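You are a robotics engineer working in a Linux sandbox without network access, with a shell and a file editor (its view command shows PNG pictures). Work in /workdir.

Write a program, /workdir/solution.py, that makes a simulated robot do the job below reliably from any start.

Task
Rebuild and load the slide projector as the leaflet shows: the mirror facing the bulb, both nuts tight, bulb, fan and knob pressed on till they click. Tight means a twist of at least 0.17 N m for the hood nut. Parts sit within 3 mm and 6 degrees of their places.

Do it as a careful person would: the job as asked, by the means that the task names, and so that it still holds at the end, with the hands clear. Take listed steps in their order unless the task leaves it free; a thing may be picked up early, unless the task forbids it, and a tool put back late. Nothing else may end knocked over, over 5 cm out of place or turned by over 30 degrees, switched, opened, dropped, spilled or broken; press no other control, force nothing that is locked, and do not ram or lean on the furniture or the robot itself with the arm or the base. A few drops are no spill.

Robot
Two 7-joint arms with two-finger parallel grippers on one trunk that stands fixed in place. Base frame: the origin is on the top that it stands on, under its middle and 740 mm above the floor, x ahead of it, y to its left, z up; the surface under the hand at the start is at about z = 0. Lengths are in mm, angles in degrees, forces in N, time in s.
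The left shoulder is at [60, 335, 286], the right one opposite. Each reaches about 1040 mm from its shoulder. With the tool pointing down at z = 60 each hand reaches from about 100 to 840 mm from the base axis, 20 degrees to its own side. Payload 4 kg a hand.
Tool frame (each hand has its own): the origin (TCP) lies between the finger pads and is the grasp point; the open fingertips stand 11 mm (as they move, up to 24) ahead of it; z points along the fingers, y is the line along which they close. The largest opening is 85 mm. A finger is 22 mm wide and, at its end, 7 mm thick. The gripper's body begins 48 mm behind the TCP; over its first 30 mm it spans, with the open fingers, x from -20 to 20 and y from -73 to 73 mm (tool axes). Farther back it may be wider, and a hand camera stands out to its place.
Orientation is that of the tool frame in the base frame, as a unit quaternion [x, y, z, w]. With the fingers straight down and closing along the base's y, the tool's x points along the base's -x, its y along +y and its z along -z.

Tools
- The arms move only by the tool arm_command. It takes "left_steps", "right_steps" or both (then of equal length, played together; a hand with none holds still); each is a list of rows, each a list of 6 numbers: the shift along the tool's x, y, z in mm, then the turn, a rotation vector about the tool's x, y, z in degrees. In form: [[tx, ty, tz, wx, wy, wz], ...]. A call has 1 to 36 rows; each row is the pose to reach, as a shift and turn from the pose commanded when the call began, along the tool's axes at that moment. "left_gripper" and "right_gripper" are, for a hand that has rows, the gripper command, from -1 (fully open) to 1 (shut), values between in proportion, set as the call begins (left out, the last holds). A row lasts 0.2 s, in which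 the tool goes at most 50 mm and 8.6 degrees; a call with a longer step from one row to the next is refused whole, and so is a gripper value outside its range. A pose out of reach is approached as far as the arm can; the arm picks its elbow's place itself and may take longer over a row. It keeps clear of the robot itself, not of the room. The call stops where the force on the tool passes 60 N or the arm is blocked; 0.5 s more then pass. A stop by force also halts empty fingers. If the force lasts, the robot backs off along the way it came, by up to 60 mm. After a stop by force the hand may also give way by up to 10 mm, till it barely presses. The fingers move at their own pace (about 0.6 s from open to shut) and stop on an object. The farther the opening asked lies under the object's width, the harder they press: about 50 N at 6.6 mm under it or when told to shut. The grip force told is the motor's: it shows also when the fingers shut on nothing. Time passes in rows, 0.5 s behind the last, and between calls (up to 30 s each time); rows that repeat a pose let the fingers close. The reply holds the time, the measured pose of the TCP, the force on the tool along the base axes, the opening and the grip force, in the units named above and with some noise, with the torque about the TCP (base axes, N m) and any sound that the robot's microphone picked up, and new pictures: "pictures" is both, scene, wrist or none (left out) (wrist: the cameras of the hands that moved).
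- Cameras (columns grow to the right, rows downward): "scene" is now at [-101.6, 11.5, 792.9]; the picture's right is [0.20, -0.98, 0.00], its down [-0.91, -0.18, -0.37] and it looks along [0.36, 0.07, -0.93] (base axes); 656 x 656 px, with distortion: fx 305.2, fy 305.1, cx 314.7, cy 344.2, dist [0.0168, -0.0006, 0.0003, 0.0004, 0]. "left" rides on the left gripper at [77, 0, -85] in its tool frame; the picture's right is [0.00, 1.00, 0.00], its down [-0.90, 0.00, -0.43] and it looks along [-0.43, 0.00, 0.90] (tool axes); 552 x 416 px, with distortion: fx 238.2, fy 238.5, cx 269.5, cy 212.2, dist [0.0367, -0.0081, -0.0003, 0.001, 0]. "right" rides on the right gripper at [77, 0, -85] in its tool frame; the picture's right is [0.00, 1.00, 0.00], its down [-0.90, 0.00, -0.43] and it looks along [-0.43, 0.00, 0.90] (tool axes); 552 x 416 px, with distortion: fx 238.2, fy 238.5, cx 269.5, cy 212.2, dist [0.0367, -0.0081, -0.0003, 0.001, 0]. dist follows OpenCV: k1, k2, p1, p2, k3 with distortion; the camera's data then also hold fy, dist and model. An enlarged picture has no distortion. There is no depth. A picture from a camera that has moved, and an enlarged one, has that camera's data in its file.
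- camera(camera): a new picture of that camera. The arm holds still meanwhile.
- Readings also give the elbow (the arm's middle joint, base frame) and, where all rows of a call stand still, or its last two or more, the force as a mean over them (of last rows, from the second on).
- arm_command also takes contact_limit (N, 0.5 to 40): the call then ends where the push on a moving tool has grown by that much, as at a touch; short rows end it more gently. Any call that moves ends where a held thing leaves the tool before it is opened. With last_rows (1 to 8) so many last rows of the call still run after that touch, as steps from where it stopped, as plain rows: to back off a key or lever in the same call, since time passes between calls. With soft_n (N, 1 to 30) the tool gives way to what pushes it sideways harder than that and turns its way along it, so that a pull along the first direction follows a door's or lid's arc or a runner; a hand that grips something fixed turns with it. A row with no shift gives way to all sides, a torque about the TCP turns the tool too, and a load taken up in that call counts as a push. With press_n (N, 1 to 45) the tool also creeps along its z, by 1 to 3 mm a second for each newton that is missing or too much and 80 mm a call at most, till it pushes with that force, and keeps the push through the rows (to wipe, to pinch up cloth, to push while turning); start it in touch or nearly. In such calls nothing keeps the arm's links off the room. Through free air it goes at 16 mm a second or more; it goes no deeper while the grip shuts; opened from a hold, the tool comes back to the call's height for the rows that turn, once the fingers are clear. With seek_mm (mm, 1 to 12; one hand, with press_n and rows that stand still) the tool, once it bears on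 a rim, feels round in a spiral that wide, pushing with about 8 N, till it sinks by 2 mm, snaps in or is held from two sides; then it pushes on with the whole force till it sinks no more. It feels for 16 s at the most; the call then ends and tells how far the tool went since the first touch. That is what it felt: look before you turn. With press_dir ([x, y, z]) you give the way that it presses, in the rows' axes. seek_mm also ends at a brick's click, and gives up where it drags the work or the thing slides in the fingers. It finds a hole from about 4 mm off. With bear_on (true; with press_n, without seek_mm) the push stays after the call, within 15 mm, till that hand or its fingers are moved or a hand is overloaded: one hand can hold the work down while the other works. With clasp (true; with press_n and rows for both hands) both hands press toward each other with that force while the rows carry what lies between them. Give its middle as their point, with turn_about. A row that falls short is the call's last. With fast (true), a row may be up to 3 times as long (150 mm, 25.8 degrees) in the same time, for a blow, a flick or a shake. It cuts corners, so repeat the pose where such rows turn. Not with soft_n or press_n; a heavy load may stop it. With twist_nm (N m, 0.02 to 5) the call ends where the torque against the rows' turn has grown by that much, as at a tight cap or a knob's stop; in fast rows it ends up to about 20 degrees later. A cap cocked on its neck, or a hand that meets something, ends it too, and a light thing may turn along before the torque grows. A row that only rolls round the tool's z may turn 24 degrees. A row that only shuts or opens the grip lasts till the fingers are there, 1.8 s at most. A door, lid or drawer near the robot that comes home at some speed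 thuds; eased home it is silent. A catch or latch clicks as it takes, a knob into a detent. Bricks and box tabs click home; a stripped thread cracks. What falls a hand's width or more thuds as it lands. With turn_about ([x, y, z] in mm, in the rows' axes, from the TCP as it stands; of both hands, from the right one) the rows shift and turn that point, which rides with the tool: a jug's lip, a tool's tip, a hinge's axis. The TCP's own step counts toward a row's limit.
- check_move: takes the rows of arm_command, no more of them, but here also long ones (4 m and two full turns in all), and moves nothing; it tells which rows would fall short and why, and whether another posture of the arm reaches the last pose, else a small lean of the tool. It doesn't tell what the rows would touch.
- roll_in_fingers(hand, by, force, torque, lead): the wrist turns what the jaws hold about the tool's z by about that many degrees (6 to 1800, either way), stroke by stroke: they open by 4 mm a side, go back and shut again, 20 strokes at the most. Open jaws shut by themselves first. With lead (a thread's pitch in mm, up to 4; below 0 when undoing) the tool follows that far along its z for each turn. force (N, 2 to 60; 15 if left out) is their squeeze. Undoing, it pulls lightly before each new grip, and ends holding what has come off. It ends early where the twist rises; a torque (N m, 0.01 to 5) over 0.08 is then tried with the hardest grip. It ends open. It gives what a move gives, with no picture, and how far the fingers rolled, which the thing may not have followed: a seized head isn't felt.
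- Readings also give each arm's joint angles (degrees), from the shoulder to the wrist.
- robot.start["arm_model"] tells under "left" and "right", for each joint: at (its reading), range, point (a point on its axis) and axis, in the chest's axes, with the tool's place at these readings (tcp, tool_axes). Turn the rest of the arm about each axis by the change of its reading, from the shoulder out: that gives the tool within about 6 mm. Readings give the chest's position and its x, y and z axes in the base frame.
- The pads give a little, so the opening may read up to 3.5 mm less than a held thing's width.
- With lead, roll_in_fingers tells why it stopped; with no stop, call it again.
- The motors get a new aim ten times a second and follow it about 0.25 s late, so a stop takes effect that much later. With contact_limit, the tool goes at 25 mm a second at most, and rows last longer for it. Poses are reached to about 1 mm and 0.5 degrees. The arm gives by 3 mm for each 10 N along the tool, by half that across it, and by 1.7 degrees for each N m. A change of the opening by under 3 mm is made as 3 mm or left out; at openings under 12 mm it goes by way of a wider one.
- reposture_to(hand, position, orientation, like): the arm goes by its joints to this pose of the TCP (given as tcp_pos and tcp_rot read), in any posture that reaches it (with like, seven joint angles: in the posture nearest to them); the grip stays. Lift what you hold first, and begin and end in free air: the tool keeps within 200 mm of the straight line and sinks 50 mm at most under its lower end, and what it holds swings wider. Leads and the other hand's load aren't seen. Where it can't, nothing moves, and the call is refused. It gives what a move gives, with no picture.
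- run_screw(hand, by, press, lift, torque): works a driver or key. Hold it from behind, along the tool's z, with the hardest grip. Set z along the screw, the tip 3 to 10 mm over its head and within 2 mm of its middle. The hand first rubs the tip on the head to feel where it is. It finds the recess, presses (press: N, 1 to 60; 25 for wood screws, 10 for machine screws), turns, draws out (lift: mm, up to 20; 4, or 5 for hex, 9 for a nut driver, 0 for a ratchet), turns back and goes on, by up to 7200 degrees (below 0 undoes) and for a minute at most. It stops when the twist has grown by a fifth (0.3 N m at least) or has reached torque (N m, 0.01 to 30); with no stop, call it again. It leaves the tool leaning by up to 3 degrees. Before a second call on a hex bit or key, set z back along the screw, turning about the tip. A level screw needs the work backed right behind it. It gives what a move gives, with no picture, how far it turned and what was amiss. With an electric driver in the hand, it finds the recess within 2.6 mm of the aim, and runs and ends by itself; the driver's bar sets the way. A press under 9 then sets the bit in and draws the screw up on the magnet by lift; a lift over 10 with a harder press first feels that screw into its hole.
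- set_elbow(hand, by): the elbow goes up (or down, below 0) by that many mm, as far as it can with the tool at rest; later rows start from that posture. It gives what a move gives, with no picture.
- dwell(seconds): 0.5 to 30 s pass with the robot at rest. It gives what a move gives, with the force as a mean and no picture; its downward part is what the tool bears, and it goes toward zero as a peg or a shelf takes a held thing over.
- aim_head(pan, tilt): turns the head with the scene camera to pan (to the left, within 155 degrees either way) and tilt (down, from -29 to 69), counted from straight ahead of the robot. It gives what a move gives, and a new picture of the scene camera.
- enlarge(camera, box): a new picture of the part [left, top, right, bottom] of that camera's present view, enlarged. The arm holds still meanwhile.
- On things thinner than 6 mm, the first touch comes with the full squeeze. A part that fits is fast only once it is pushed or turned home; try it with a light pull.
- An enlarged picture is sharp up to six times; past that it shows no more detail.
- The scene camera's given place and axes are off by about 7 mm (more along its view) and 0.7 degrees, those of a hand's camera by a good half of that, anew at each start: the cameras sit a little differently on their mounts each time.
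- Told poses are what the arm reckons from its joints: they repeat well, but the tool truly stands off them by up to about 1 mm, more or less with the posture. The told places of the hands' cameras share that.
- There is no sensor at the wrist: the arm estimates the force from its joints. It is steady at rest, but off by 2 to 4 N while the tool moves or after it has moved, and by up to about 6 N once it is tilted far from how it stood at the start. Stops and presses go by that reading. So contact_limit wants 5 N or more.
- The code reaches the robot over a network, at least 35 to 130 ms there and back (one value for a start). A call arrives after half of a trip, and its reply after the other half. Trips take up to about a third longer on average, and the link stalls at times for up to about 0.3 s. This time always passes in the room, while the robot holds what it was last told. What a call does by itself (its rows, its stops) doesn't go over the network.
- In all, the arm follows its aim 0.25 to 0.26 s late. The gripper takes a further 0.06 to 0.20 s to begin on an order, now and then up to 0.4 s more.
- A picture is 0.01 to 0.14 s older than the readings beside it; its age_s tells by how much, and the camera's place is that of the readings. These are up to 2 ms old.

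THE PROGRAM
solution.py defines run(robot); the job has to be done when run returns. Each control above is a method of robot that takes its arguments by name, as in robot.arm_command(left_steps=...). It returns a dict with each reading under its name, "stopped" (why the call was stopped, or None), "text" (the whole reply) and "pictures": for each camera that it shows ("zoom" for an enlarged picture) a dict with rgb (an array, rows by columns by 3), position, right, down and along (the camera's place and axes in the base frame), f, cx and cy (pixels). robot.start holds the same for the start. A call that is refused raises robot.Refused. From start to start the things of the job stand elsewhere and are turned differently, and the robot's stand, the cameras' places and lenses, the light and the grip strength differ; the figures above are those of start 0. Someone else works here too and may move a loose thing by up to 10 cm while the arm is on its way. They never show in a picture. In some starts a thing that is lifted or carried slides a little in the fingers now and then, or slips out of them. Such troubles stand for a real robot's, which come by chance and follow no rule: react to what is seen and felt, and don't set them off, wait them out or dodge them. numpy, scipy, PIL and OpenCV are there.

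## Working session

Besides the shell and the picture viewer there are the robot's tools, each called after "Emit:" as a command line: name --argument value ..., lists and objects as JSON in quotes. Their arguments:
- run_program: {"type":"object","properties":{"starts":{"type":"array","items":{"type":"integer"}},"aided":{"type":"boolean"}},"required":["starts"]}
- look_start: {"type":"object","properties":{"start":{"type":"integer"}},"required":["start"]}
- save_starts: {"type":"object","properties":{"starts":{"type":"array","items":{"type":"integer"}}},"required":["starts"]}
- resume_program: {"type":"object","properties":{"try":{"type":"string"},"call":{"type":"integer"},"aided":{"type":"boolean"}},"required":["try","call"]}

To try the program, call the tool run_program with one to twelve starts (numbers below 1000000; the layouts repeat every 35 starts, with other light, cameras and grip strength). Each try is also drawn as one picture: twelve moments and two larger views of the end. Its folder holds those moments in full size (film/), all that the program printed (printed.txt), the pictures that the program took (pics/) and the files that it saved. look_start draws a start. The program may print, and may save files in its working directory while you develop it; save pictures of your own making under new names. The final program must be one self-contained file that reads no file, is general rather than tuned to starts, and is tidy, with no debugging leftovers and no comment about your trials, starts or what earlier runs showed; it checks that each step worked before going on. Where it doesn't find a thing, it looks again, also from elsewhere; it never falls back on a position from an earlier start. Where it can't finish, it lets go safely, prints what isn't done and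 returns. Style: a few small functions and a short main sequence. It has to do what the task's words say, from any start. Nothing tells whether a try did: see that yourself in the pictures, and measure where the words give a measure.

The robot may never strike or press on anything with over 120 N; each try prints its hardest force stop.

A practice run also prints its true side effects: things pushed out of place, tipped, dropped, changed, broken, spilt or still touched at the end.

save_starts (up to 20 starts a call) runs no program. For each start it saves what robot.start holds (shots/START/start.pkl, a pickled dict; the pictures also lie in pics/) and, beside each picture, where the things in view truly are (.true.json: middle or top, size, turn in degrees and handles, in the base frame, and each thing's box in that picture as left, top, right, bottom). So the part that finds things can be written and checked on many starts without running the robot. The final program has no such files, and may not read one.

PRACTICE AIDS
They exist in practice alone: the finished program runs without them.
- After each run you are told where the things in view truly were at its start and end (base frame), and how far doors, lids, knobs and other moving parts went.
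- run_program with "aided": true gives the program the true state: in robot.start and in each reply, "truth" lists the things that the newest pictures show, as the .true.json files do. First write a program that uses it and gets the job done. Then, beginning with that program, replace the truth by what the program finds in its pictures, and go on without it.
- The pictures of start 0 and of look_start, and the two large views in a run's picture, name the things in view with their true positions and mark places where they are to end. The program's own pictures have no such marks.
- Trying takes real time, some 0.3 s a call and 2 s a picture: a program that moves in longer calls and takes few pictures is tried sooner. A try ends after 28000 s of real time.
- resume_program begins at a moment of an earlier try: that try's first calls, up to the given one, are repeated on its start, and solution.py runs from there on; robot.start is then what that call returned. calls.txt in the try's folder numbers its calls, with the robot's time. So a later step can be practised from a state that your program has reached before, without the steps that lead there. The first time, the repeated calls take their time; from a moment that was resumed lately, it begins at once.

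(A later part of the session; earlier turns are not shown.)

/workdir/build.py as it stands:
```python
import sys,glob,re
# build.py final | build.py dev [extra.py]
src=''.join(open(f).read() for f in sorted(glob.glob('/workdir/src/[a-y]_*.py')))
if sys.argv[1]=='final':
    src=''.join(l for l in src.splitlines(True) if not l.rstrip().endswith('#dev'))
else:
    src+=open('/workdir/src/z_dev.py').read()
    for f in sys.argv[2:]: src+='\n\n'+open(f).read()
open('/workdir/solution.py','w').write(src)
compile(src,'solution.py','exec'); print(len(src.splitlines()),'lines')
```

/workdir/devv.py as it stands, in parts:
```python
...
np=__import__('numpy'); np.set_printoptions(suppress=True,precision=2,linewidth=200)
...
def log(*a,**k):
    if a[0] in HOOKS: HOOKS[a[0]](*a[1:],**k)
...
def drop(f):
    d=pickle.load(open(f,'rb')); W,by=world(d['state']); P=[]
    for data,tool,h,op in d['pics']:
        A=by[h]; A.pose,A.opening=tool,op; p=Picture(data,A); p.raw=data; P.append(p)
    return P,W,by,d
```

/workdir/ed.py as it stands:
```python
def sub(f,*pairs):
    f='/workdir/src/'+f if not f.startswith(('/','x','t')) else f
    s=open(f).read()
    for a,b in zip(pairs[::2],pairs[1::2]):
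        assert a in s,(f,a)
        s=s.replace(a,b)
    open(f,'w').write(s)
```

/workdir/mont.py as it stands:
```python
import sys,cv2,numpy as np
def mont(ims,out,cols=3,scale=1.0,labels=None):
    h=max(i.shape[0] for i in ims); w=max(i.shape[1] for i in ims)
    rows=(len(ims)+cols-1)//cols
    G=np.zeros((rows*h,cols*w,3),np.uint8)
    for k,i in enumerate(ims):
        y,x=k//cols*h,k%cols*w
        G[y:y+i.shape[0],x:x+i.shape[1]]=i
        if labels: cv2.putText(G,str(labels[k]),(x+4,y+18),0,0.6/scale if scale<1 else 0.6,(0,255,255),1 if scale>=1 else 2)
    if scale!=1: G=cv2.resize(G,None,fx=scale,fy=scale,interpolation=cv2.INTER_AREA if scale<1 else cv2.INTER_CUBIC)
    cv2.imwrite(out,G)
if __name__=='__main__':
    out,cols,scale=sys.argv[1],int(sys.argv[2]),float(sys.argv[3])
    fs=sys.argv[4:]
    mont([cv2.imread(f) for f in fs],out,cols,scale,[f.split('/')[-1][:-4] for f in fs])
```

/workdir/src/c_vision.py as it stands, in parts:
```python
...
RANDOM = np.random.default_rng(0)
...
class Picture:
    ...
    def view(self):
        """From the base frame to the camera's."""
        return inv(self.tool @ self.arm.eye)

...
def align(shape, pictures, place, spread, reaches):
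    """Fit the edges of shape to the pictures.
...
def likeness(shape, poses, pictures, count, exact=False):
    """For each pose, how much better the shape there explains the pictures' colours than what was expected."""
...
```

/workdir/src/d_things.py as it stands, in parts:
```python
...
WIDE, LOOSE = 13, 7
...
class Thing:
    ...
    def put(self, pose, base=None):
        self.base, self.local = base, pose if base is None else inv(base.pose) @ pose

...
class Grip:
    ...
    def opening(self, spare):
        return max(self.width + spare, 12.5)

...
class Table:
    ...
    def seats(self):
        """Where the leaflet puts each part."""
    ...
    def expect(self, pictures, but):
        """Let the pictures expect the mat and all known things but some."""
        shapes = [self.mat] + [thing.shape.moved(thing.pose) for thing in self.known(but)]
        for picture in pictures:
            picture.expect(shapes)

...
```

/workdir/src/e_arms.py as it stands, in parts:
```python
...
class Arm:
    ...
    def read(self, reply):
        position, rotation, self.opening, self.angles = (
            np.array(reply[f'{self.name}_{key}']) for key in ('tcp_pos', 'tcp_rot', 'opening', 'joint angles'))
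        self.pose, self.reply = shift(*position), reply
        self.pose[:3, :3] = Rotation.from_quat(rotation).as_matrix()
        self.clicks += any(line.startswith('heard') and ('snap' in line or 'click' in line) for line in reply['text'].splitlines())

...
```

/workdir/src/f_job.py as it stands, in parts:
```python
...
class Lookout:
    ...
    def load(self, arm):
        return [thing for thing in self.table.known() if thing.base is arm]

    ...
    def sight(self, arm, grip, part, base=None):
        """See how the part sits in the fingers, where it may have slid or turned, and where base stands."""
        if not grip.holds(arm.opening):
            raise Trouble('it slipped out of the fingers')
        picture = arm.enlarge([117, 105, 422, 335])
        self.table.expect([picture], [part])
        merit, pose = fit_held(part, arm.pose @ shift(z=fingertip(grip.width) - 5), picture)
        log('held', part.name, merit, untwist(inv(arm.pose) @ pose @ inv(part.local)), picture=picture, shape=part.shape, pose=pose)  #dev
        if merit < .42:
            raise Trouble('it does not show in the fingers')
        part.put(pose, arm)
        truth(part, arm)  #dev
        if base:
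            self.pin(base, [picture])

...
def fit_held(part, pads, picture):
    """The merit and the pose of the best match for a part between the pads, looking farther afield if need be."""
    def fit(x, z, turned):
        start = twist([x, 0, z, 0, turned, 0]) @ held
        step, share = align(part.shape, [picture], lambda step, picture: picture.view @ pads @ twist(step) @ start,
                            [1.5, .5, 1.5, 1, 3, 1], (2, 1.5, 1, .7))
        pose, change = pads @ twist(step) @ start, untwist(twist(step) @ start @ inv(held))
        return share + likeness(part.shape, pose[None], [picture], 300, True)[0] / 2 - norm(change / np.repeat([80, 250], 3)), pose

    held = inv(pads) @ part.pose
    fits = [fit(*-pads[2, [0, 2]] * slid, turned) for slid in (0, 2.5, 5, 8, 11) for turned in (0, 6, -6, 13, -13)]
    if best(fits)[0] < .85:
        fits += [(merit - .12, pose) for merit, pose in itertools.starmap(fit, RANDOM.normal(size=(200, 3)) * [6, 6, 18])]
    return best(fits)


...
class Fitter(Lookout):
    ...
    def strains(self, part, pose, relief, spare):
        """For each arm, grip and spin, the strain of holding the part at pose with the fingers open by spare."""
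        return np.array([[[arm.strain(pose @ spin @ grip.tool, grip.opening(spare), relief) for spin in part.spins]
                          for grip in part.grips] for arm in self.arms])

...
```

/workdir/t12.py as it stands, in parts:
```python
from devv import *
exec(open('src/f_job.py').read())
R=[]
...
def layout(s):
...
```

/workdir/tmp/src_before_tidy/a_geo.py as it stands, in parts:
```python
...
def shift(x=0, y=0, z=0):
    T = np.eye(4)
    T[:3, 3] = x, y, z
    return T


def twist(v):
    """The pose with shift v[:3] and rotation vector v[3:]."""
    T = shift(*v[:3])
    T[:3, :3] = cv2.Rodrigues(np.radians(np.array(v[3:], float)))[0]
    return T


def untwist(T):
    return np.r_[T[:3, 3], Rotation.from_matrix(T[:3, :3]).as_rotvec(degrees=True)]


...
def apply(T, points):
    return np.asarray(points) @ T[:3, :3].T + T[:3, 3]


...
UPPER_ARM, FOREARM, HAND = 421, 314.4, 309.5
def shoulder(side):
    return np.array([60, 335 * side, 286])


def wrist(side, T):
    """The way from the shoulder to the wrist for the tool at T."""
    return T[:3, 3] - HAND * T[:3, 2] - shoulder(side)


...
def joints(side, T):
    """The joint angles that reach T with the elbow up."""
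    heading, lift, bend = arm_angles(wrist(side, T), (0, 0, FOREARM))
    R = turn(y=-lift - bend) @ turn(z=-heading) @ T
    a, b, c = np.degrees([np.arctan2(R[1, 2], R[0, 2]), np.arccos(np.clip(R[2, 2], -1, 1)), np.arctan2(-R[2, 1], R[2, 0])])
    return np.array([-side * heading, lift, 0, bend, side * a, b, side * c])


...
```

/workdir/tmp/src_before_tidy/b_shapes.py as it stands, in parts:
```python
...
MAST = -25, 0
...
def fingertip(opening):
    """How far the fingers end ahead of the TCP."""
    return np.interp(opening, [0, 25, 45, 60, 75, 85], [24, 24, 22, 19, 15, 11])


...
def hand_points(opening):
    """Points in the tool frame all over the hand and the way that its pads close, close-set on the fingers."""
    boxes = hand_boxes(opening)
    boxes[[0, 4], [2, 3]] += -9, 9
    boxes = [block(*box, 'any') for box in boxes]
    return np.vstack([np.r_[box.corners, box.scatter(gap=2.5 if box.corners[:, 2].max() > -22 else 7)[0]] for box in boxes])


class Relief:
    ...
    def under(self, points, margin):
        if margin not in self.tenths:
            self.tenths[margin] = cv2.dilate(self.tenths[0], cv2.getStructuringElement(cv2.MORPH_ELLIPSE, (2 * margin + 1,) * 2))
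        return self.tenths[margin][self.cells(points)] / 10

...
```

```bash
cd /workdir; ./lg 030_start21 'checkpoint fan' | sed '/checkpoint bulb/q' | grep -v "^match\|^marks" | cut -c1-130; ./lg 030_start21 'checkpoint rear_nut' | sed '/checkpoint front_nut/q' | grep -v "^match\|^marks\|^there\|^pin" | cut -c1-130;  ./lg 030_start18 'checkpoint green' | sed '/checkpoint red/q' | grep -v "^match\|^there\|^pin" | cut -c1-130
```

```text
==== checkpoint fan call 90 cpu 59.29 
plan bulb 17.96 2.26 left 13 ('', array([178., 500., 9., 47., 81., -47.])) 
refit bulb 1.00 [ 3.84 0.15 -0.05] [ 0. -0. -1.41] [8]
held bulb 0.63 [-1.06 0.16 0.44 0.04 0.51 0.09] [9]
held bulb 0.58 [-0.36 0.02 0.51 0.01 -0.18 0.05] [10]
gap bulb -0.25 [0.25 0.27 0.18] False 
locate bulb 1.28 1.88 [177.3 501.3 9. 46.6 81. -46.6] [11]
plan bulb 8.87 3.97 right 7 0 
refit bulb 1.13 [0.42 1.36 0.13] [ 0. 0. -0.21] [12]
held bulb 0.63 [ 1.93 -0.01 -0.44 0.05 -5.02 -0.04] [13]
there body 0.57 [ 0.55 0.47 -0.8 0.26] 
pin body 0.66 [-0.04 -0.08 -0.14 -0.01] [14]
held bulb 0.41 [ 2.51 0.01 -0.06 0.03 -5.33 -0.02] [15]
trouble bulb it does not show in the fingers [] 
locate bulb 1.22 0.69 [177.5 502.2 9. 45.9 81.2 -45.9] [16]
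plan bulb 9.21 2.94 right 8 0 
refit bulb 1.12 [0.32 0.88 0.13] [0. 0. 0.11] [17]
held bulb 0.57 [ 2.37 0.02 0.11 -0.02 -5.85 0.01] [18]
there body 0.58 [-0.16 -0.13 -0.39 -0.17] 
pin body 0.62 [-0.02 -0.02 -0.06 -0.01] [19]
held bulb 0.54 [-0. -0.03 0.01 -0.05 -0.03 0.05] [20]
there body 0.64 [ 0.35 -0.19 -0.61 -0.03] 
pin body 0.68 [-0. -0.02 -0.04 0.02] [21]
gap bulb 0.28 [-2.42 -2.43 0.28] False 
press 16 1.75 0 
press 30 0.65 1 
==== checkpoint bulb call 165 cpu 90.02 
==== checkpoint rear_nut call 298 cpu 116.36 
plan front nut 4.16 1.32 right 4 0 
refit front nut 1.41 [-0.85 1.03 -0.23] [-0.01 0. 0.27] [60]
trouble front nut it slipped out of the fingers [] 
locate front nut 1.21 53.04 [ 117.3 -521.4 13.8 179.9 -7.2 -0. ] [61]
plan front nut 28.69 5.38 right 11 ('', array([ 490., -447., 12., -69., 69., 69.])) 
refit front nut 1.28 [-0.54 0.75 -0.17] [-0. -0. 0.39] [62]
held front nut 1.01 [ 0.07 0.25 -0.02 0.23 0.28 -0.21] [63]
held front nut 1.03 [-1.03 0.18 1.57 0.04 -0.28 -0.07] [64]
gap front nut -1.82 [ 1.82 -0.51 -0.34] False 
locate front nut 1.28 1.85 [ 491.4 -447.7 11.2 -69.6 69.3 69.5] [65]
plan front nut 11.56 6.60 left 12 0 
refit front nut 1.30 [-1.52 -0.39 -0.01] [ 0. -0. 0.42] [66]
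trouble front nut it slipped out of the fingers [] 
locate front nut 1.18 16.07 [ 487.4 -449. 11.5 81.1 41.8 29.1] [67]
plan front nut 12.35 4.44 right 5 0 
refit front nut 1.39 [-1.05 0.24 -0.09] [ 0. 0. -0.81] [68]
held front nut 0.89 [ 0.03 0.35 0.11 -0.05 -0.1 -0.03] [69]
held front nut 0.94 [-2.26 0.13 0.11 -0.02 5.82 -0.02] [71]
gap front nut 5.43 [-0.4 0.83 5.43] False 
tighten -0.77 the twist at the wrist rose to the torque asked for 
==== checkpoint front_nut call 392 cpu 164.68 
==== checkpoint green_slide call 462 cpu 164.11 
plan red slide 6.84 2.07 right 9 0 
refit slide rack 1.33 [1.05 0.29 0.2 ] [ 0.01 -0.01 -0.32] [104]
held red slide 0.72 [ 4.23 -0.46 0.51 -0.57 -12.93 -0.24] [105]
trouble red slide it has turned too far in the fingers [] 
locate red slide 0.94 20.73 [ 160.2 -593.6 29.7 0.3 -0.8 55.7] [107]
marks red slide [0.46 0.46 0.17 0.18 0.4 0.4 0.17 0.17] 
plan red slide 7.34 1.93 right 4 0 
refit slide rack 1.16 [-0.41 -0.8 0.42] [-0.03 0.02 -0.19] [108]
held red slide 0.84 [-0.75 -0.43 0.27 0.36 -0.53 0.39] [109]
held red slide 0.91 [ 0.13 -0.17 0.09 -0.13 -0.26 0.08] [111]
gap red slide -1.32 [ 2.35 0.35 -1.32] False 
inspect red slide 0.80 [-0.03 0.01 -0.02] [113]
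==== checkpoint red_slide call 505 cpu 181.24 
```

```bash
cd /workdir; ./lg 028_start17 'checkpoint fan' | sed '/checkpoint bulb/q' | grep -v "^match\|^marks\|^there\|^pin" | cut -c1-130; ./dm 030_start21 2 0.8 13 15 18 20; grep -h "held bulb" runs/028_start*/log.txt runs/030_start*/log.txt | sed 's/  */ /g' | awk '{printf "%s/%s ", $3, $(NF-2)}'
```

```text
==== checkpoint fan call 98 cpu 51.60 
plan bulb inf inf left 0 0 
drag bulb left [ 176.8 329. 43.4 -169.1 0. 61.6] [ -0. -45. 0. 0. 0. 0.] 
locate bulb 1.29 3.92 [ 139.2 311.3 9. -104.4 -37. -105. ] [8]
plan bulb inf inf left 0 0 
drag bulb left [ 175.1 325.4 43.6 -169.1 0. 61.6] [ -0. -45. 0. 0. 0. 0.] 
locate bulb 1.32 3.06 [ 138.3 308.5 8.5 -104.8 -37.2 -104.5] [9]
plan bulb 37.83 23.97 right 19 ('', array([418., 230., 9., 47., 81., -47.])) 
refit bulb 1.03 [-0.11 -0.69 0.29] [ 0. -0. 0.29] [10]
held bulb 0.65 [ 0.09 0.01 0.11 -0.15 -0.1 0.3 ] [11]
held bulb 0.54 [ 0.15 0.03 -0.21 -0.02 0.19 0.04] [12]
gap bulb 0.55 [-0.55 0.26 0.28] False 
locate bulb 1.36 2.68 [419.2 232.5 8.7 46.7 80.6 -46.9] [13]
plan bulb 8.70 2.27 right 9 0 
refit bulb 1.19 [0.12 0.1 0.05] [ 0. 0. -0.58] [14]
held bulb 0.54 [-0.12 -0.32 -0.07 -0.01 -0.36 0.05] [15]
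held bulb 0.57 [ 0.08 -0.2 -0.02 -0.16 -0.33 0.36] [17]
gap bulb -0.66 [-0.24 -0.66 -0.66] False 
press 16 0.80 0 
press 30 -0.20 1 
==== checkpoint bulb call 174 cpu 86.39 
0.95/1.27 0.98/-0.12 0.56/-5.63 0.57/0.64 0.74/0.13 0.78/0. 0.51/-5.62 0.59/5.35 0.57/-4.1 0.56/-4.25 0.66/-0.31 0.55/5.78 0.65/0.3 0.54/0.19 0.54/-0.36 0.57/-0.33 0.69/1. 0.72/-0.72 0.49/0.43 0.58/-0.12 0.79/2.73 0.79/-2.68 0.60/-1.34 0.55/-0.67 0.65/-0. 0.60/0.74 0.63/0.51 0.58/-0.18 0.63/-5.02 0.41/-5.33 0.57/-5.85 0.54/-0.03 0.77/3.18 0.84/-0.31 0.64/0.64 0.70/0.19 0.58/-4.76 0.68/-0.1 
```

View /workdir/tmp/m.jpg

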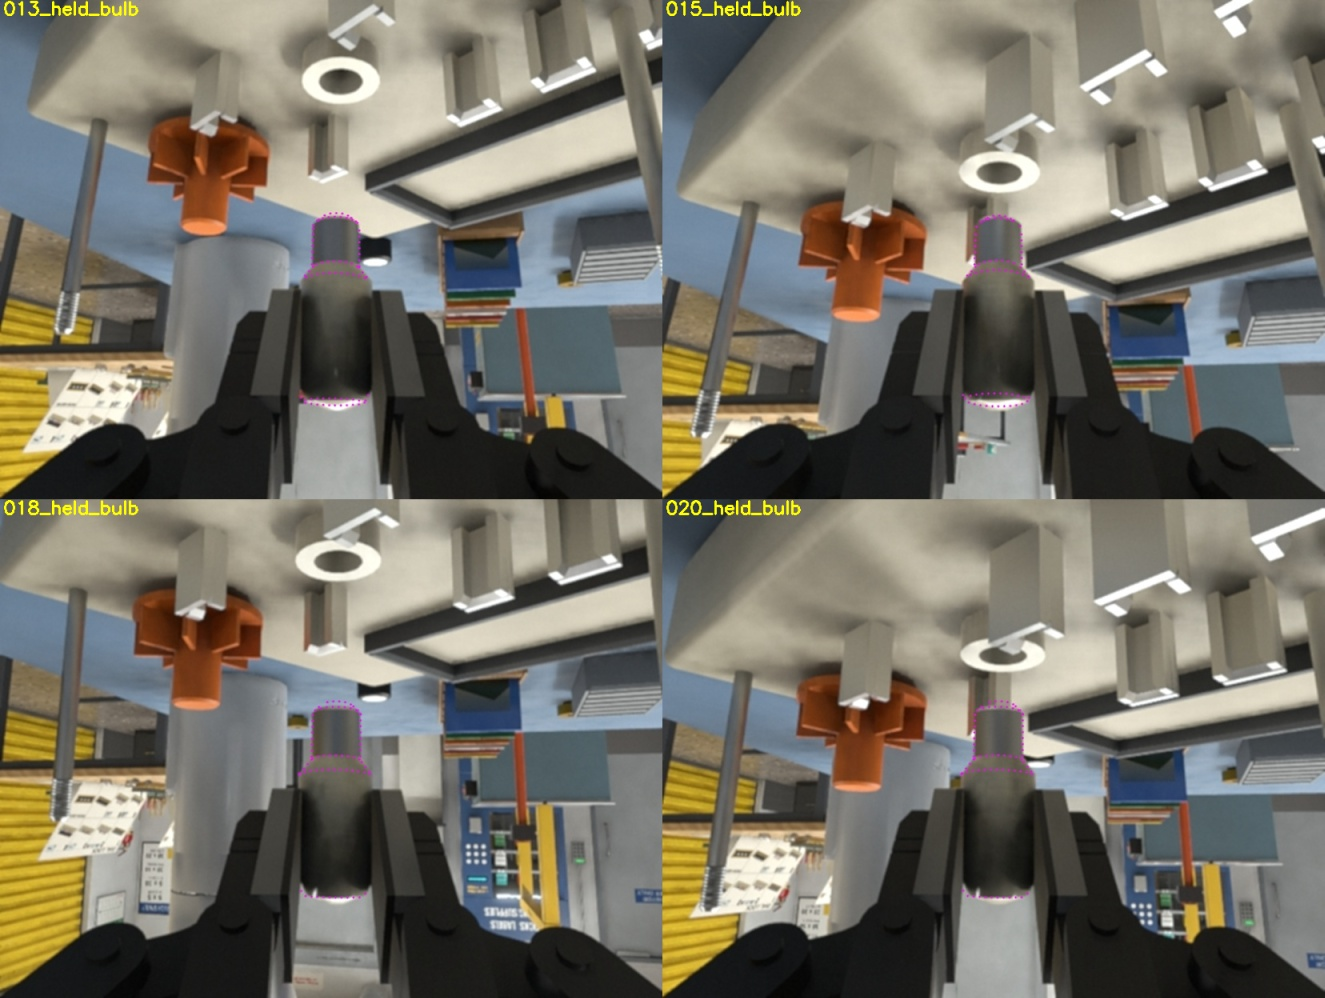

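```bash
cd /workdir; cat > t50.py <<'EOF'
# held fits that chose a turn: by what margin did they win?
from devv import *
import re
def fits_of(part,pads,picture):
    held=inv(pads)@part.pose; out=[]
    for slid in (0,2.5,5,8,11):
        for turned in (0,6,-6,13,-13):
            x,z=-pads[2,[0,2]]*slid
            start=twist([x,0,z,0,turned,0])@held
            step,share=align(part.shape,[picture],lambda step,picture:picture.view@pads@twist(step)@start,[1.5,.5,1.5,1,3,1],(2,1.5,1,.7))
            pose,change=pads@twist(step)@start,untwist(twist(step)@start@inv(held))
            out.append((share+likeness(part.shape,pose[None],[picture],300,True)[0]/2,change))
    return out
R=[]
for run in sys.argv[1:]:
  for d in sorted(glob.glob(f'runs/{run}_start*')):
    lines=open(d+'/log.txt').read().splitlines()
    for i,l in enumerate(lines):
        m=re.match(r'held (.*) ([\d.]+) \[(.*?)\] \[(\d+)\]',l)
        if not m: continue
        v=np.array(m[3].split(),float)
        if abs(v[4])<3 and norm(v[:3])<2: continue
        f=glob.glob(f'{d}/dbg/{int(m[4]):03d}_*.pkl')[0]
        P,W,by,dd=drop(f); part=by[m[1]]; arm=part.base; p=P[0]
        arm.pose=dd['state']['arms'][dd['pics'][0][2]][2]
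        W.expect([p],[part]); out=fits_of(part,arm.pose@shift(z=fingertip(arm.opening)-5),p)
        tr=lines[i+1] if lines[i+1].startswith('truth') else ''
        near=[o for o in out if abs(o[1][4])<2.5 and norm(o[1][:3])<2]
        w=max(out,key=lambda o:o[0]-norm(o[1]/np.repeat([80,250],3)))
        print(d[5:],m[4],m[1][:9].ljust(9),f'{w[0]:.2f}',w[1][[0,2,4]].round(1),'margin',f'{w[0]-max([o[0] for o in near] or [0]):.2f}',re.sub(r' +',' ',tr[15:]),flush=True)
        R.append((d,m[4],m[1],out,tr))
pickle.dump(R,open(f'tmp/t50_{sys.argv[1]}.pkl','wb'))
EOF
(OMP_NUM_THREADS=1 python3 t50.py 024 025 > tmp/a.txt 2>&1 & OMP_NUM_THREADS=1 python3 t50.py 028 030 > tmp/b.txt 2>&1; wait); cat tmp/a.txt tmp/b.txt | sort -k3,3 | cut -c1-150
```

```text
025_start106 142 blue slid 1.09 [-0.6  5.5 -2.3] margin 0.33  [-0.32 0.6 -0. ] tilt 2 mine 2.44 
028_start15 103 blue slid 1.12 [-0.5  5.8 -0.8] margin 0.47 
024_start79 15 bulb      0.56 [ 0.1 -0.3 -4.3] margin 0.07  [-0.99 -0.31 -1.51] tilt 0 mine 4.36 
024_start80 9 bulb      0.69 [-0.3  2.4  1.6] margin 0.08  [-2.77 0.31 0.57] tilt 89 mine 91.50 
025_start105 9 bulb      0.57 [ 0.5  0.1 -5.3] margin 0.03  [-1.99 0.84 -1.55] tilt 1 mine 5.53 
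025_start111 12 bulb      0.64 [-0.8  2.   3.7] margin 0.05  [-1.47 0.01 0.14] tilt 90 mine 93.69 
025_start111 13 bulb      0.63 [-0.9  1.5 -3. ] margin 0.06  [-0.5 0.18 -0.75] tilt 86 mine 87.10 
025_start111 16 bulb      0.57 [ 0.5  0.  -5.1] margin 0.15  [-1.66 0.02 -0.52] tilt 1 mine 5.28 
028_start12 15 bulb      0.59 [ 0.4  0.1 -5.6] margin 0.04 
028_start14 11 bulb      0.53 [-0.4 -0.5 -5.6] margin 0.05 
028_start14 13 bulb      0.61 [ 0.4 -0.1  5.4] margin 0.04 
028_start15 11 bulb      0.58 [ 1.1 -0.2 -4.3] margin 0.04 
028_start15 9 bulb      0.58 [ 0.3 -0.4 -4.1] margin 0.03 
028_start16 11 bulb      0.57 [ 0.4 -0.2  5.8] margin 0.06 
030_start20 9 bulb      0.67 [ 0.  -0.7 -4.6] margin 0.03 
030_start21 13 bulb      0.65 [ 0.3 -0.5 -5. ] margin 0.12 
030_start21 15 bulb      0.43 [ 0.7 -0.1 -5.3] margin 0.11 
030_start21 18 bulb      0.60 [ 0.4  0.  -5.9] margin 0.09 
030_start22 9 bulb      0.79 [ 1.  -0.3  3.2] margin 0.04 
030_start23 11 bulb      0.71 [ 0.8 -0.4 -5. ] margin 0.03 
030_start23 9 bulb      0.60 [ 0.6 -0.4 -4.8] margin 0.02 
025_start109 6 fan       0.28 [0.8 0.1 6.4] margin 0.04  [0.37 0.11 0.84] tilt 37 mine 36.84 
024_start73 40 front con 0.90 [-0.5  2.1  0.6] margin 0.16  [ 0.5 -0.15 -0.76] tilt 1 mine 0.97 
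024_start75 34 front con 1.07 [1.6 2.6 0.8] margin 0.22  [-0.31 0.07 1.82] tilt 1 mine 0.83 
024_start78 36 front con 1.13 [1.1 4.1 0.5] margin 0.19  [ 0.83 -1.53 -0.94] tilt 1 mine 0.39 
024_start80 39 front con 0.97 [-0.5  0.6  7.3] margin 0.29  [-0.55 0.73 -0.3 ] tilt 90 mine 82.79 
025_start107 38 front con 1.11 [0.4 2.1 3.1] margin 0.04  [ 0.12 0.19 -0.51] tilt 4 mine 3.35 
028_start15 33 front con 1.01 [ 1.3  2.1 -5.6] margin 0.02 
030_start18 37 front con 1.03 [-0.6  2.1 -0.1] margin 0.09 
030_start19 37 front con 1.04 [ 1.   2.8 -0.3] margin 0.08 
030_start21 71 front nut 0.96 [-0.3  0.   5.8] margin 0.01 
024_start75 96 green sli 1.13 [-0.2  4.9 -1.1] margin 0.53  [-0.91 0.15 1.64] tilt 0 mine 1.10 
024_start78 94 green sli 0.98 [-1.1  1.8 -0.4] margin 0.03  [ 0.45 1.03 -1.18] tilt 0 mine 0.48 
025_start105 133 green sli 0.86 [ 1.  -0.3 -3.4] margin 0.08  [ 0.2 0.6 -1.11] tilt 2 mine 3.36 
025_start105 137 green sli 0.92 [-1.4  2.  -0.1] margin 0.07  [ 1.11 0.12 -1.9 ] tilt 0 mine 1.01 
030_start19 95 green sli 1.02 [ 0.1  7.2 -0.5] margin 0.59 
025_start107 32 heat filt 1.07 [0.5 3.3 5. ] margin 0.14  [0.43 0.31 0.63] tilt 5 mine 5.39 
025_start111 35 heat filt 0.98 [-0.7  2.2 -0.3] margin 0.04  [ 0.13 0.24 -1.55] tilt 0 mine 0.08 
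024_start80 78 lens      1.13 [1.9 1.6 6.2] margin 0.47  [-0.09 0.26 -0.47] tilt 13 mine 96.32 
028_start12 145 magazine  0.40 [-0.2 -2.1 -0.4] margin 0.04 
028_start12 158 magazine  0.31 [ 1.2  2.9 -3.1] margin 0.31 
024_start81 20 mirror    1.16 [-1.   2.4 -0. ] margin 0.08  [ 0.94 -1.8 -1.98] tilt 0 mine 0.43 
028_start17 20 mirror    1.16 [-1.2  1.6 -0.1] margin 0.01 
024_start77 138 orange sl 0.86 [ 1.5  2.5 -4.3] margin 0.23  [ 1.16 0.41 -2.1 ] tilt 4 mine 4.09 
025_start106 39 rear cond 0.68 [1.9 1.9 9.3] margin 0.19  [11.38 0.7 5.28] tilt 42 mine 80.71 
025_start106 40 rear cond 0.67 [-0.1 -0.1  6.5] margin 0.03  [7.82 0.77 5.71] tilt 55 mine 83.90 
025_start106 63 rear cond 1.25 [-0.7  1.6  2.8] margin 0.03  [ 1.17 0.86 -1.85] tilt 179 mine 2.98 
025_start107 26 rear cond 1.04 [-1.1  4.5  0. ] margin 0.47  [ 0.77 0.78 -0.86] tilt 0 mine 0.11 
025_start111 29 rear cond 0.96 [-1.2  1.7  0.3] margin 0.07  [ 1.42 0.3 -1.84] tilt 0 mine 0.26 
025_start111 68 rear nut  0.88 [0.4 0.  4. ] margin 0.09 
025_start111 72 rear nut  0.90 [-1.9  1.2  5.3] margin 0.05 
028_start12 28 rear cond 1.03 [0.9 2.3 0.2] margin 0.02 
030_start21 31 rear cond 1.02 [-1.1  1.8 -0.1] margin 0.02 
030_start22 26 rear cond 0.88 [-1.   1.8 -0.2] margin 0.04 
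025_start105 143 red slide 0.98 [-0.9  2.2  0.3] margin 0.09  [-0.18 0.54 -2.52] tilt 0 mine 0.79 
030_start18 105 red slide 0.77 [ -0.    0.  -12.9] margin 0.27 
024_start77 76 white sli 1.00 [ 0.2  2.6 -0.6] margin 0.04  [1.33 0.88 1.44] tilt 2 mine 0.62 
024_start77 80 white sli 0.99 [0.3 0.2 5.5] margin 0.01  [ 1.8 -0.51 2.54] tilt 10 mine 5.62 
025_start106 136 white sli 1.21 [ 3.1  3.6 -6.4] margin 1.21  [0. 0.55 0.19] tilt 4 mine 6.26 
030_start22 89 yellow sl 1.10 [ 0.4  6.3 -1.4] margin 1.10 
```

```bash
cd /workdir; python3 - <<'EOF'
from ed import sub
sub('f_job.py',
"""    def fit(x, z, turned):
""","""    def fit(x, z, turned, doubt):
""",
"""        return share + likeness(part.shape, pose[None], [picture], 300, True)[0] / 2 - norm(change / np.repeat([80, 250], 3)), pose
""","""        doubt += norm(change / np.repeat([80, 250], 3))
        return share + likeness(part.shape, pose[None], [picture], 300, True)[0] / 2 - doubt, pose
""",
"""fit(*-pads[2, [0, 2]] * slid, turned) for""","""fit(*-pads[2, [0, 2]] * slid, turned, .1 * bool(turned)) for""",
"""        fits += [(merit - .12, pose) for merit, pose in itertools.starmap(fit, RANDOM.normal(size=(200, 3)) * [6, 6, 18])]
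""","""        fits += [fit(*change, .15) for change in RANDOM.normal(size=(200, 3)) * [6, 6, 18]]
""",
"if merit < .42:","if merit < .38:")
EOF
./dm 028_start17 1 0.9 8; cat > t51.py <<'EOF'
from t12 import *
b,t=layout(17); p=t.bulb
print(untwist(p.pose), 'axis', p.pose[:3,2], 'mid', p.middle)
for x in t.loose: 
    if norm(x.middle-p.middle)<200: print(x.name, untwist(x.pose).round())
t.fan.put(t.seats[t.fan].pose(),t.body)
relief=t.relief([p])
for d in [(0,0),(5,0),(10,0),(20,0),(30,0),(0,-5),(0,-10),(0,-20),(0,-30),(0,10),(0,30),(-10,0)]:
    s=b.strains(p,shift(*d)@p.pose,relief,WIDE); print(d,[ (round(s[a].min(),1), int(s[a].min(1).argmin())) for a in (0,1)])
EOF
python3 t51.py
```

```text
[ 140.69  315.01    9.   -104.93  -36.85 -104.93] axis [0.78 0.63 0.  ] mid [157.72 328.58   9.26]
optics rack [253. 400.  -0.   0.  -0.  88.]
bulb [ 141.  315.    9. -105.  -37. -105.]
(0, 0) [(np.float64(inf), 0), (np.float64(inf), 0)]
(5, 0) [(np.float64(inf), 0), (np.float64(inf), 0)]
(10, 0) [(np.float64(inf), 0), (np.float64(inf), 0)]
(20, 0) [(np.float64(inf), 0), (np.float64(inf), 0)]
(30, 0) [(np.float64(inf), 0), (np.float64(4.6), 4)]
(0, -5) [(np.float64(inf), 0), (np.float64(inf), 0)]
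(0, -10) [(np.float64(inf), 0), (np.float64(8.9), 20)]
(0, -20) [(np.float64(5.3), 20), (np.float64(5.1), 20)]
(0, -30) [(np.float64(4.7), 20), (np.float64(4.8), 20)]
(0, 10) [(np.float64(inf), 0), (np.float64(inf), 0)]
(0, 30) [(np.float64(inf), 0), (np.float64(14.3), 20)]
(-10, 0) [(np.float64(13.3), 20), (np.float64(13.8), 20)]
```

View /workdir/tmp/m.jpg

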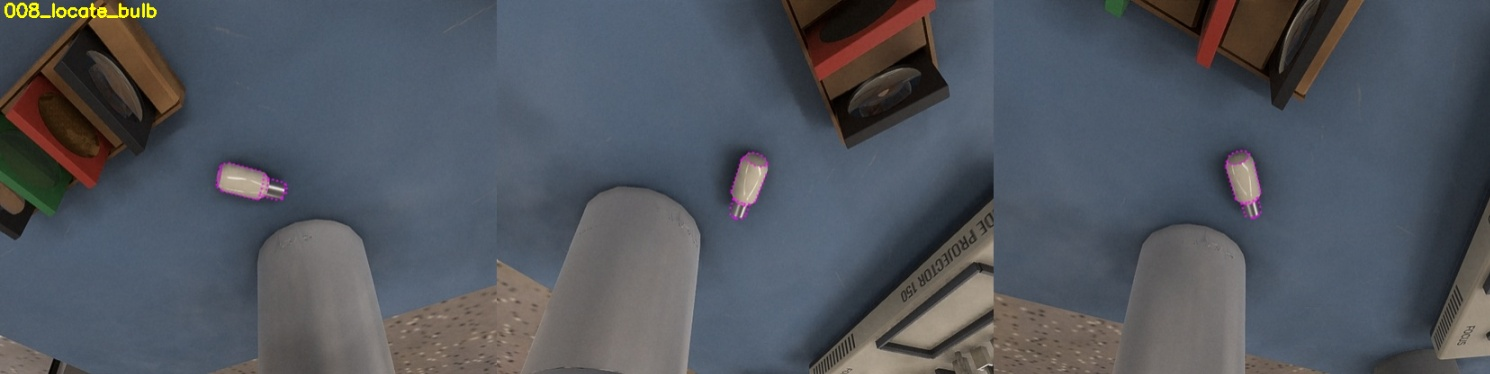

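```bash
cd /workdir; cat > t51.py <<'EOF'
from t12 import *
b,t=layout(17); p=t.bulb
t.fan.put(t.seats[t.fan].pose(),t.body)
relief=t.relief([p])
for gi,g in enumerate(p.grips):
  for sp in p.spins:
    tool=p.pose@sp@g.tool
    if abs(tool[2,1])>.05 or tool[2,2]>-.35: continue
    pts=apply(tool,hand_points(int(g.opening(WIDE)))); h=pts[:,2]-relief.under(pts,0); worst=apply(inv(tool),pts[h.argmin()])
    out=[]
    for arm in b.arms:
        own, hand = shoulder(arm.side)[:2], np.linspace(*apply(tool, [[0, 0, -HAND], [0, 0, -90]])[:, :2], 10)
        links = np.r_[np.linspace(own, hand[0], 30), hand]
        room = (norm(links - MAST, axis=1).min() - 85, norm(hand - own, axis=1).min() - 120, norm(np.r_[links, links - 100 * tool[:2, 2]] - own * [1, -1], axis=1).min() - 125)
        out+=[arm.name[0],int(min(room)),int(norm(wrist(arm.side,tool))),joints(arm.side,tool)[4:].round().astype(int)]
    print(gi,'z',tool[:3,2].round(1),'clear',h.min().round(),worst.round(),*out)
EOF
python3 t51.py; python3 - <<'EOF'
import pickle
s=pickle.load(open('/workdir/shots/0/start.pkl','rb'))
m=s['arm_model']['left']; print([j['range'] for j in (m['joints'] if 'joints' in m else m)])
EOF
```

```text
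0 z [-0.6 -0.4 -0.7] clear -36.0 [ 93.   6. -80.] l 52 323 [-12  45   0] r 47 864 [-26 121 -38]
1 z [-0.4 -0.4 -0.8] clear -13.0 [ 93.   6. -80.] l 39 278 [-14  34   1] r 34 827 [-20 115 -37]
2 z [-0.3 -0.3 -0.9] clear 1.0 [11.  7. 23.] l 24 232 [-20  21   4] r 19 786 [-15 108 -38]
3 z [-0.2 -0.2 -1. ] clear 1.0 [11.  6. 23.] l 8 184 [-55   7  34] r 3 744 [ -9 101 -39]
4 z [ 0.  0. -1.] clear -221.0 [-46. -46. -85.] l -16 114 [180  41 140] r -21 678 [  0  68 -42]
5 z [ 0.2  0.2 -1. ] clear -286.0 [-20. -67. -24.] l -53 77 [160  50  96] r -58 616 [ 16  46 -58]
6 z [ 0.4  0.3 -0.9] clear -300.0 [-18. -47. -15.] l -53 109 [156  48  50] r -58 564 [ 47  34 -91]
7 z [-0.6 -0.4 -0.7] clear -10.0 [-57.  18. -80.] l 52 323 [-12  45 180] r 47 864 [-26 121 142]
8 z [-0.4 -0.4 -0.8] clear 1.0 [-11.   6.  23.] l 39 278 [ -14   34 -179] r 34 827 [-20 115 143]
9 z [-0.3 -0.3 -0.9] clear 1.0 [-11.  22.  23.] l 24 232 [ -20   21 -176] r 19 786 [-15 108 142]
10 z [-0.2 -0.2 -1. ] clear -201.0 [ 98.  18. -80.] l 8 184 [ -55    7 -146] r 3 744 [ -9 101 141]
11 z [ 0.  0. -1.] clear -226.0 [ 98.  18. -80.] l -16 114 [180  41 -40] r -21 678 [  0  68 138]
12 z [ 0.2  0.2 -1. ] clear -286.0 [ 20.  67. -24.] l -53 77 [160  50 -84] r -58 616 [ 16  46 122]
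13 z [ 0.4  0.3 -0.9] clear -300.0 [ 18.  47. -15.] l -53 109 [ 156   48 -130] r -58 564 [47 34 89]
17 z [-0.7 -0.6 -0.4] clear -88.0 [ 98.   6. -82.] l 74 410 [-10  66   0] r 69 931 [-38 133 -42]
18 z [-0.7 -0.6 -0.4] clear -52.0 [-57.  18. -80.] l 74 410 [-10  66 180] r 69 931 [-38 133 138]
19 z [ 0.5 -0.7 -0.5] clear -318.0 [ 18. -61. -19.] l -41 255 [-32  32  18] r -65 896 [ 37 128  44]
19 z [ 0.4 -0.6 -0.7] clear -308.0 [ 18. -60. -19.] l -45 186 [-69  18  51] r -88 847 [ 28 119  42]
19 z [ 0.3 -0.4 -0.9] clear -298.0 [ 18. -60. -19.] l -46 122 [-146   32  117] r -111 792 [ 19 110  41]
19 z [ 0.2 -0.2 -1. ] clear -290.0 [ 18. -60. -19.] l -46 85 [-161   51   93] r -99 732 [10 99 43]
19 z [ 0.  0. -1.] clear -284.0 [ 18. -60. -19.] l -21 110 [180  44  48] r -26 673 [ 0 67 47]
19 z [-0.2  0.2 -1. ] clear -155.0 [  70.  -44. -135.] l 0 172 [ 91   7 115] r -5 618 [-16  47  63]
19 z [-0.3  0.4 -0.9] clear -14.0 [-20.  72. -28.] l 20 241 [ 22  24 175] r 15 573 [-45  37  94]
19 z [-0.4  0.6 -0.7] clear -16.0 [ -7.  71. -28.] l 40 309 [ 15  42 179] r 35 543 [-76  41 129]
19 z [-0.5  0.7 -0.5] clear -19.0 [  0.  72. -29.] l 55 374 [ 12  58 179] r 50 534 [-93  55 150]
20 z [ 0.5 -0.7 -0.5] clear -318.0 [-18.  61. -19.] l -41 255 [ -32   32 -162] r -65 896 [  37  128 -136]
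20 z [ 0.4 -0.6 -0.7] clear -308.0 [-18.  61. -19.] l -45 186 [ -69   18 -129] r -88 847 [  28  119 -138]
20 z [ 0.3 -0.4 -0.9] clear -298.0 [-18.  60. -19.] l -46 122 [-146   32  -63] r -111 792 [  19  110 -139]
20 z [ 0.2 -0.2 -1. ] clear -290.0 [-18.  60. -19.] l -46 85 [-161   51  -87] r -99 732 [  10   99 -137]
20 z [ 0.  0. -1.] clear -284.0 [-18.  60. -19.] l -21 110 [ 180   44 -132] r -26 673 [   0   67 -133]
20 z [-0.2  0.2 -1. ] clear 0.0 [ 20. -70. -32.] l 0 172 [ 91   7 -65] r -5 618 [ -16   47 -117]
20 z [-0.3  0.4 -0.9] clear -14.0 [ 20. -72. -28.] l 20 241 [22 24 -5] r 15 573 [-45  37 -86]
20 z [-0.4  0.6 -0.7] clear -13.0 [  4. -68. -28.] l 40 309 [15 42 -1] r 35 543 [-76  41 -51]
20 z [-0.5  0.7 -0.5] clear -49.0 [  98.  -12. -114.] l 55 374 [12 58 -1] r 50 534 [-93  55 -30]Traceback (most recent call last):
  File "<stdin>", line 3, in <module>
TypeError: string indices must be integers, not 'str'
```

```bash
cd /workdir/src; ls; wc -l *.py; cat x1.py; cat build.py
```

```text
__pycache__
a_geo.py
b_shapes.py
c_vision.py
d_things.py
e_arms.py
f_job.py
g_main.py
z_dev.py
   95 a_geo.py
  217 b_shapes.py
  266 c_vision.py
  358 d_things.py
  168 e_arms.py
  440 f_job.py
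   25 g_main.py
   99 z_dev.py
 1668 totalcat: x1.py: No such file or directory
cat: build.py: No such file or directory
```

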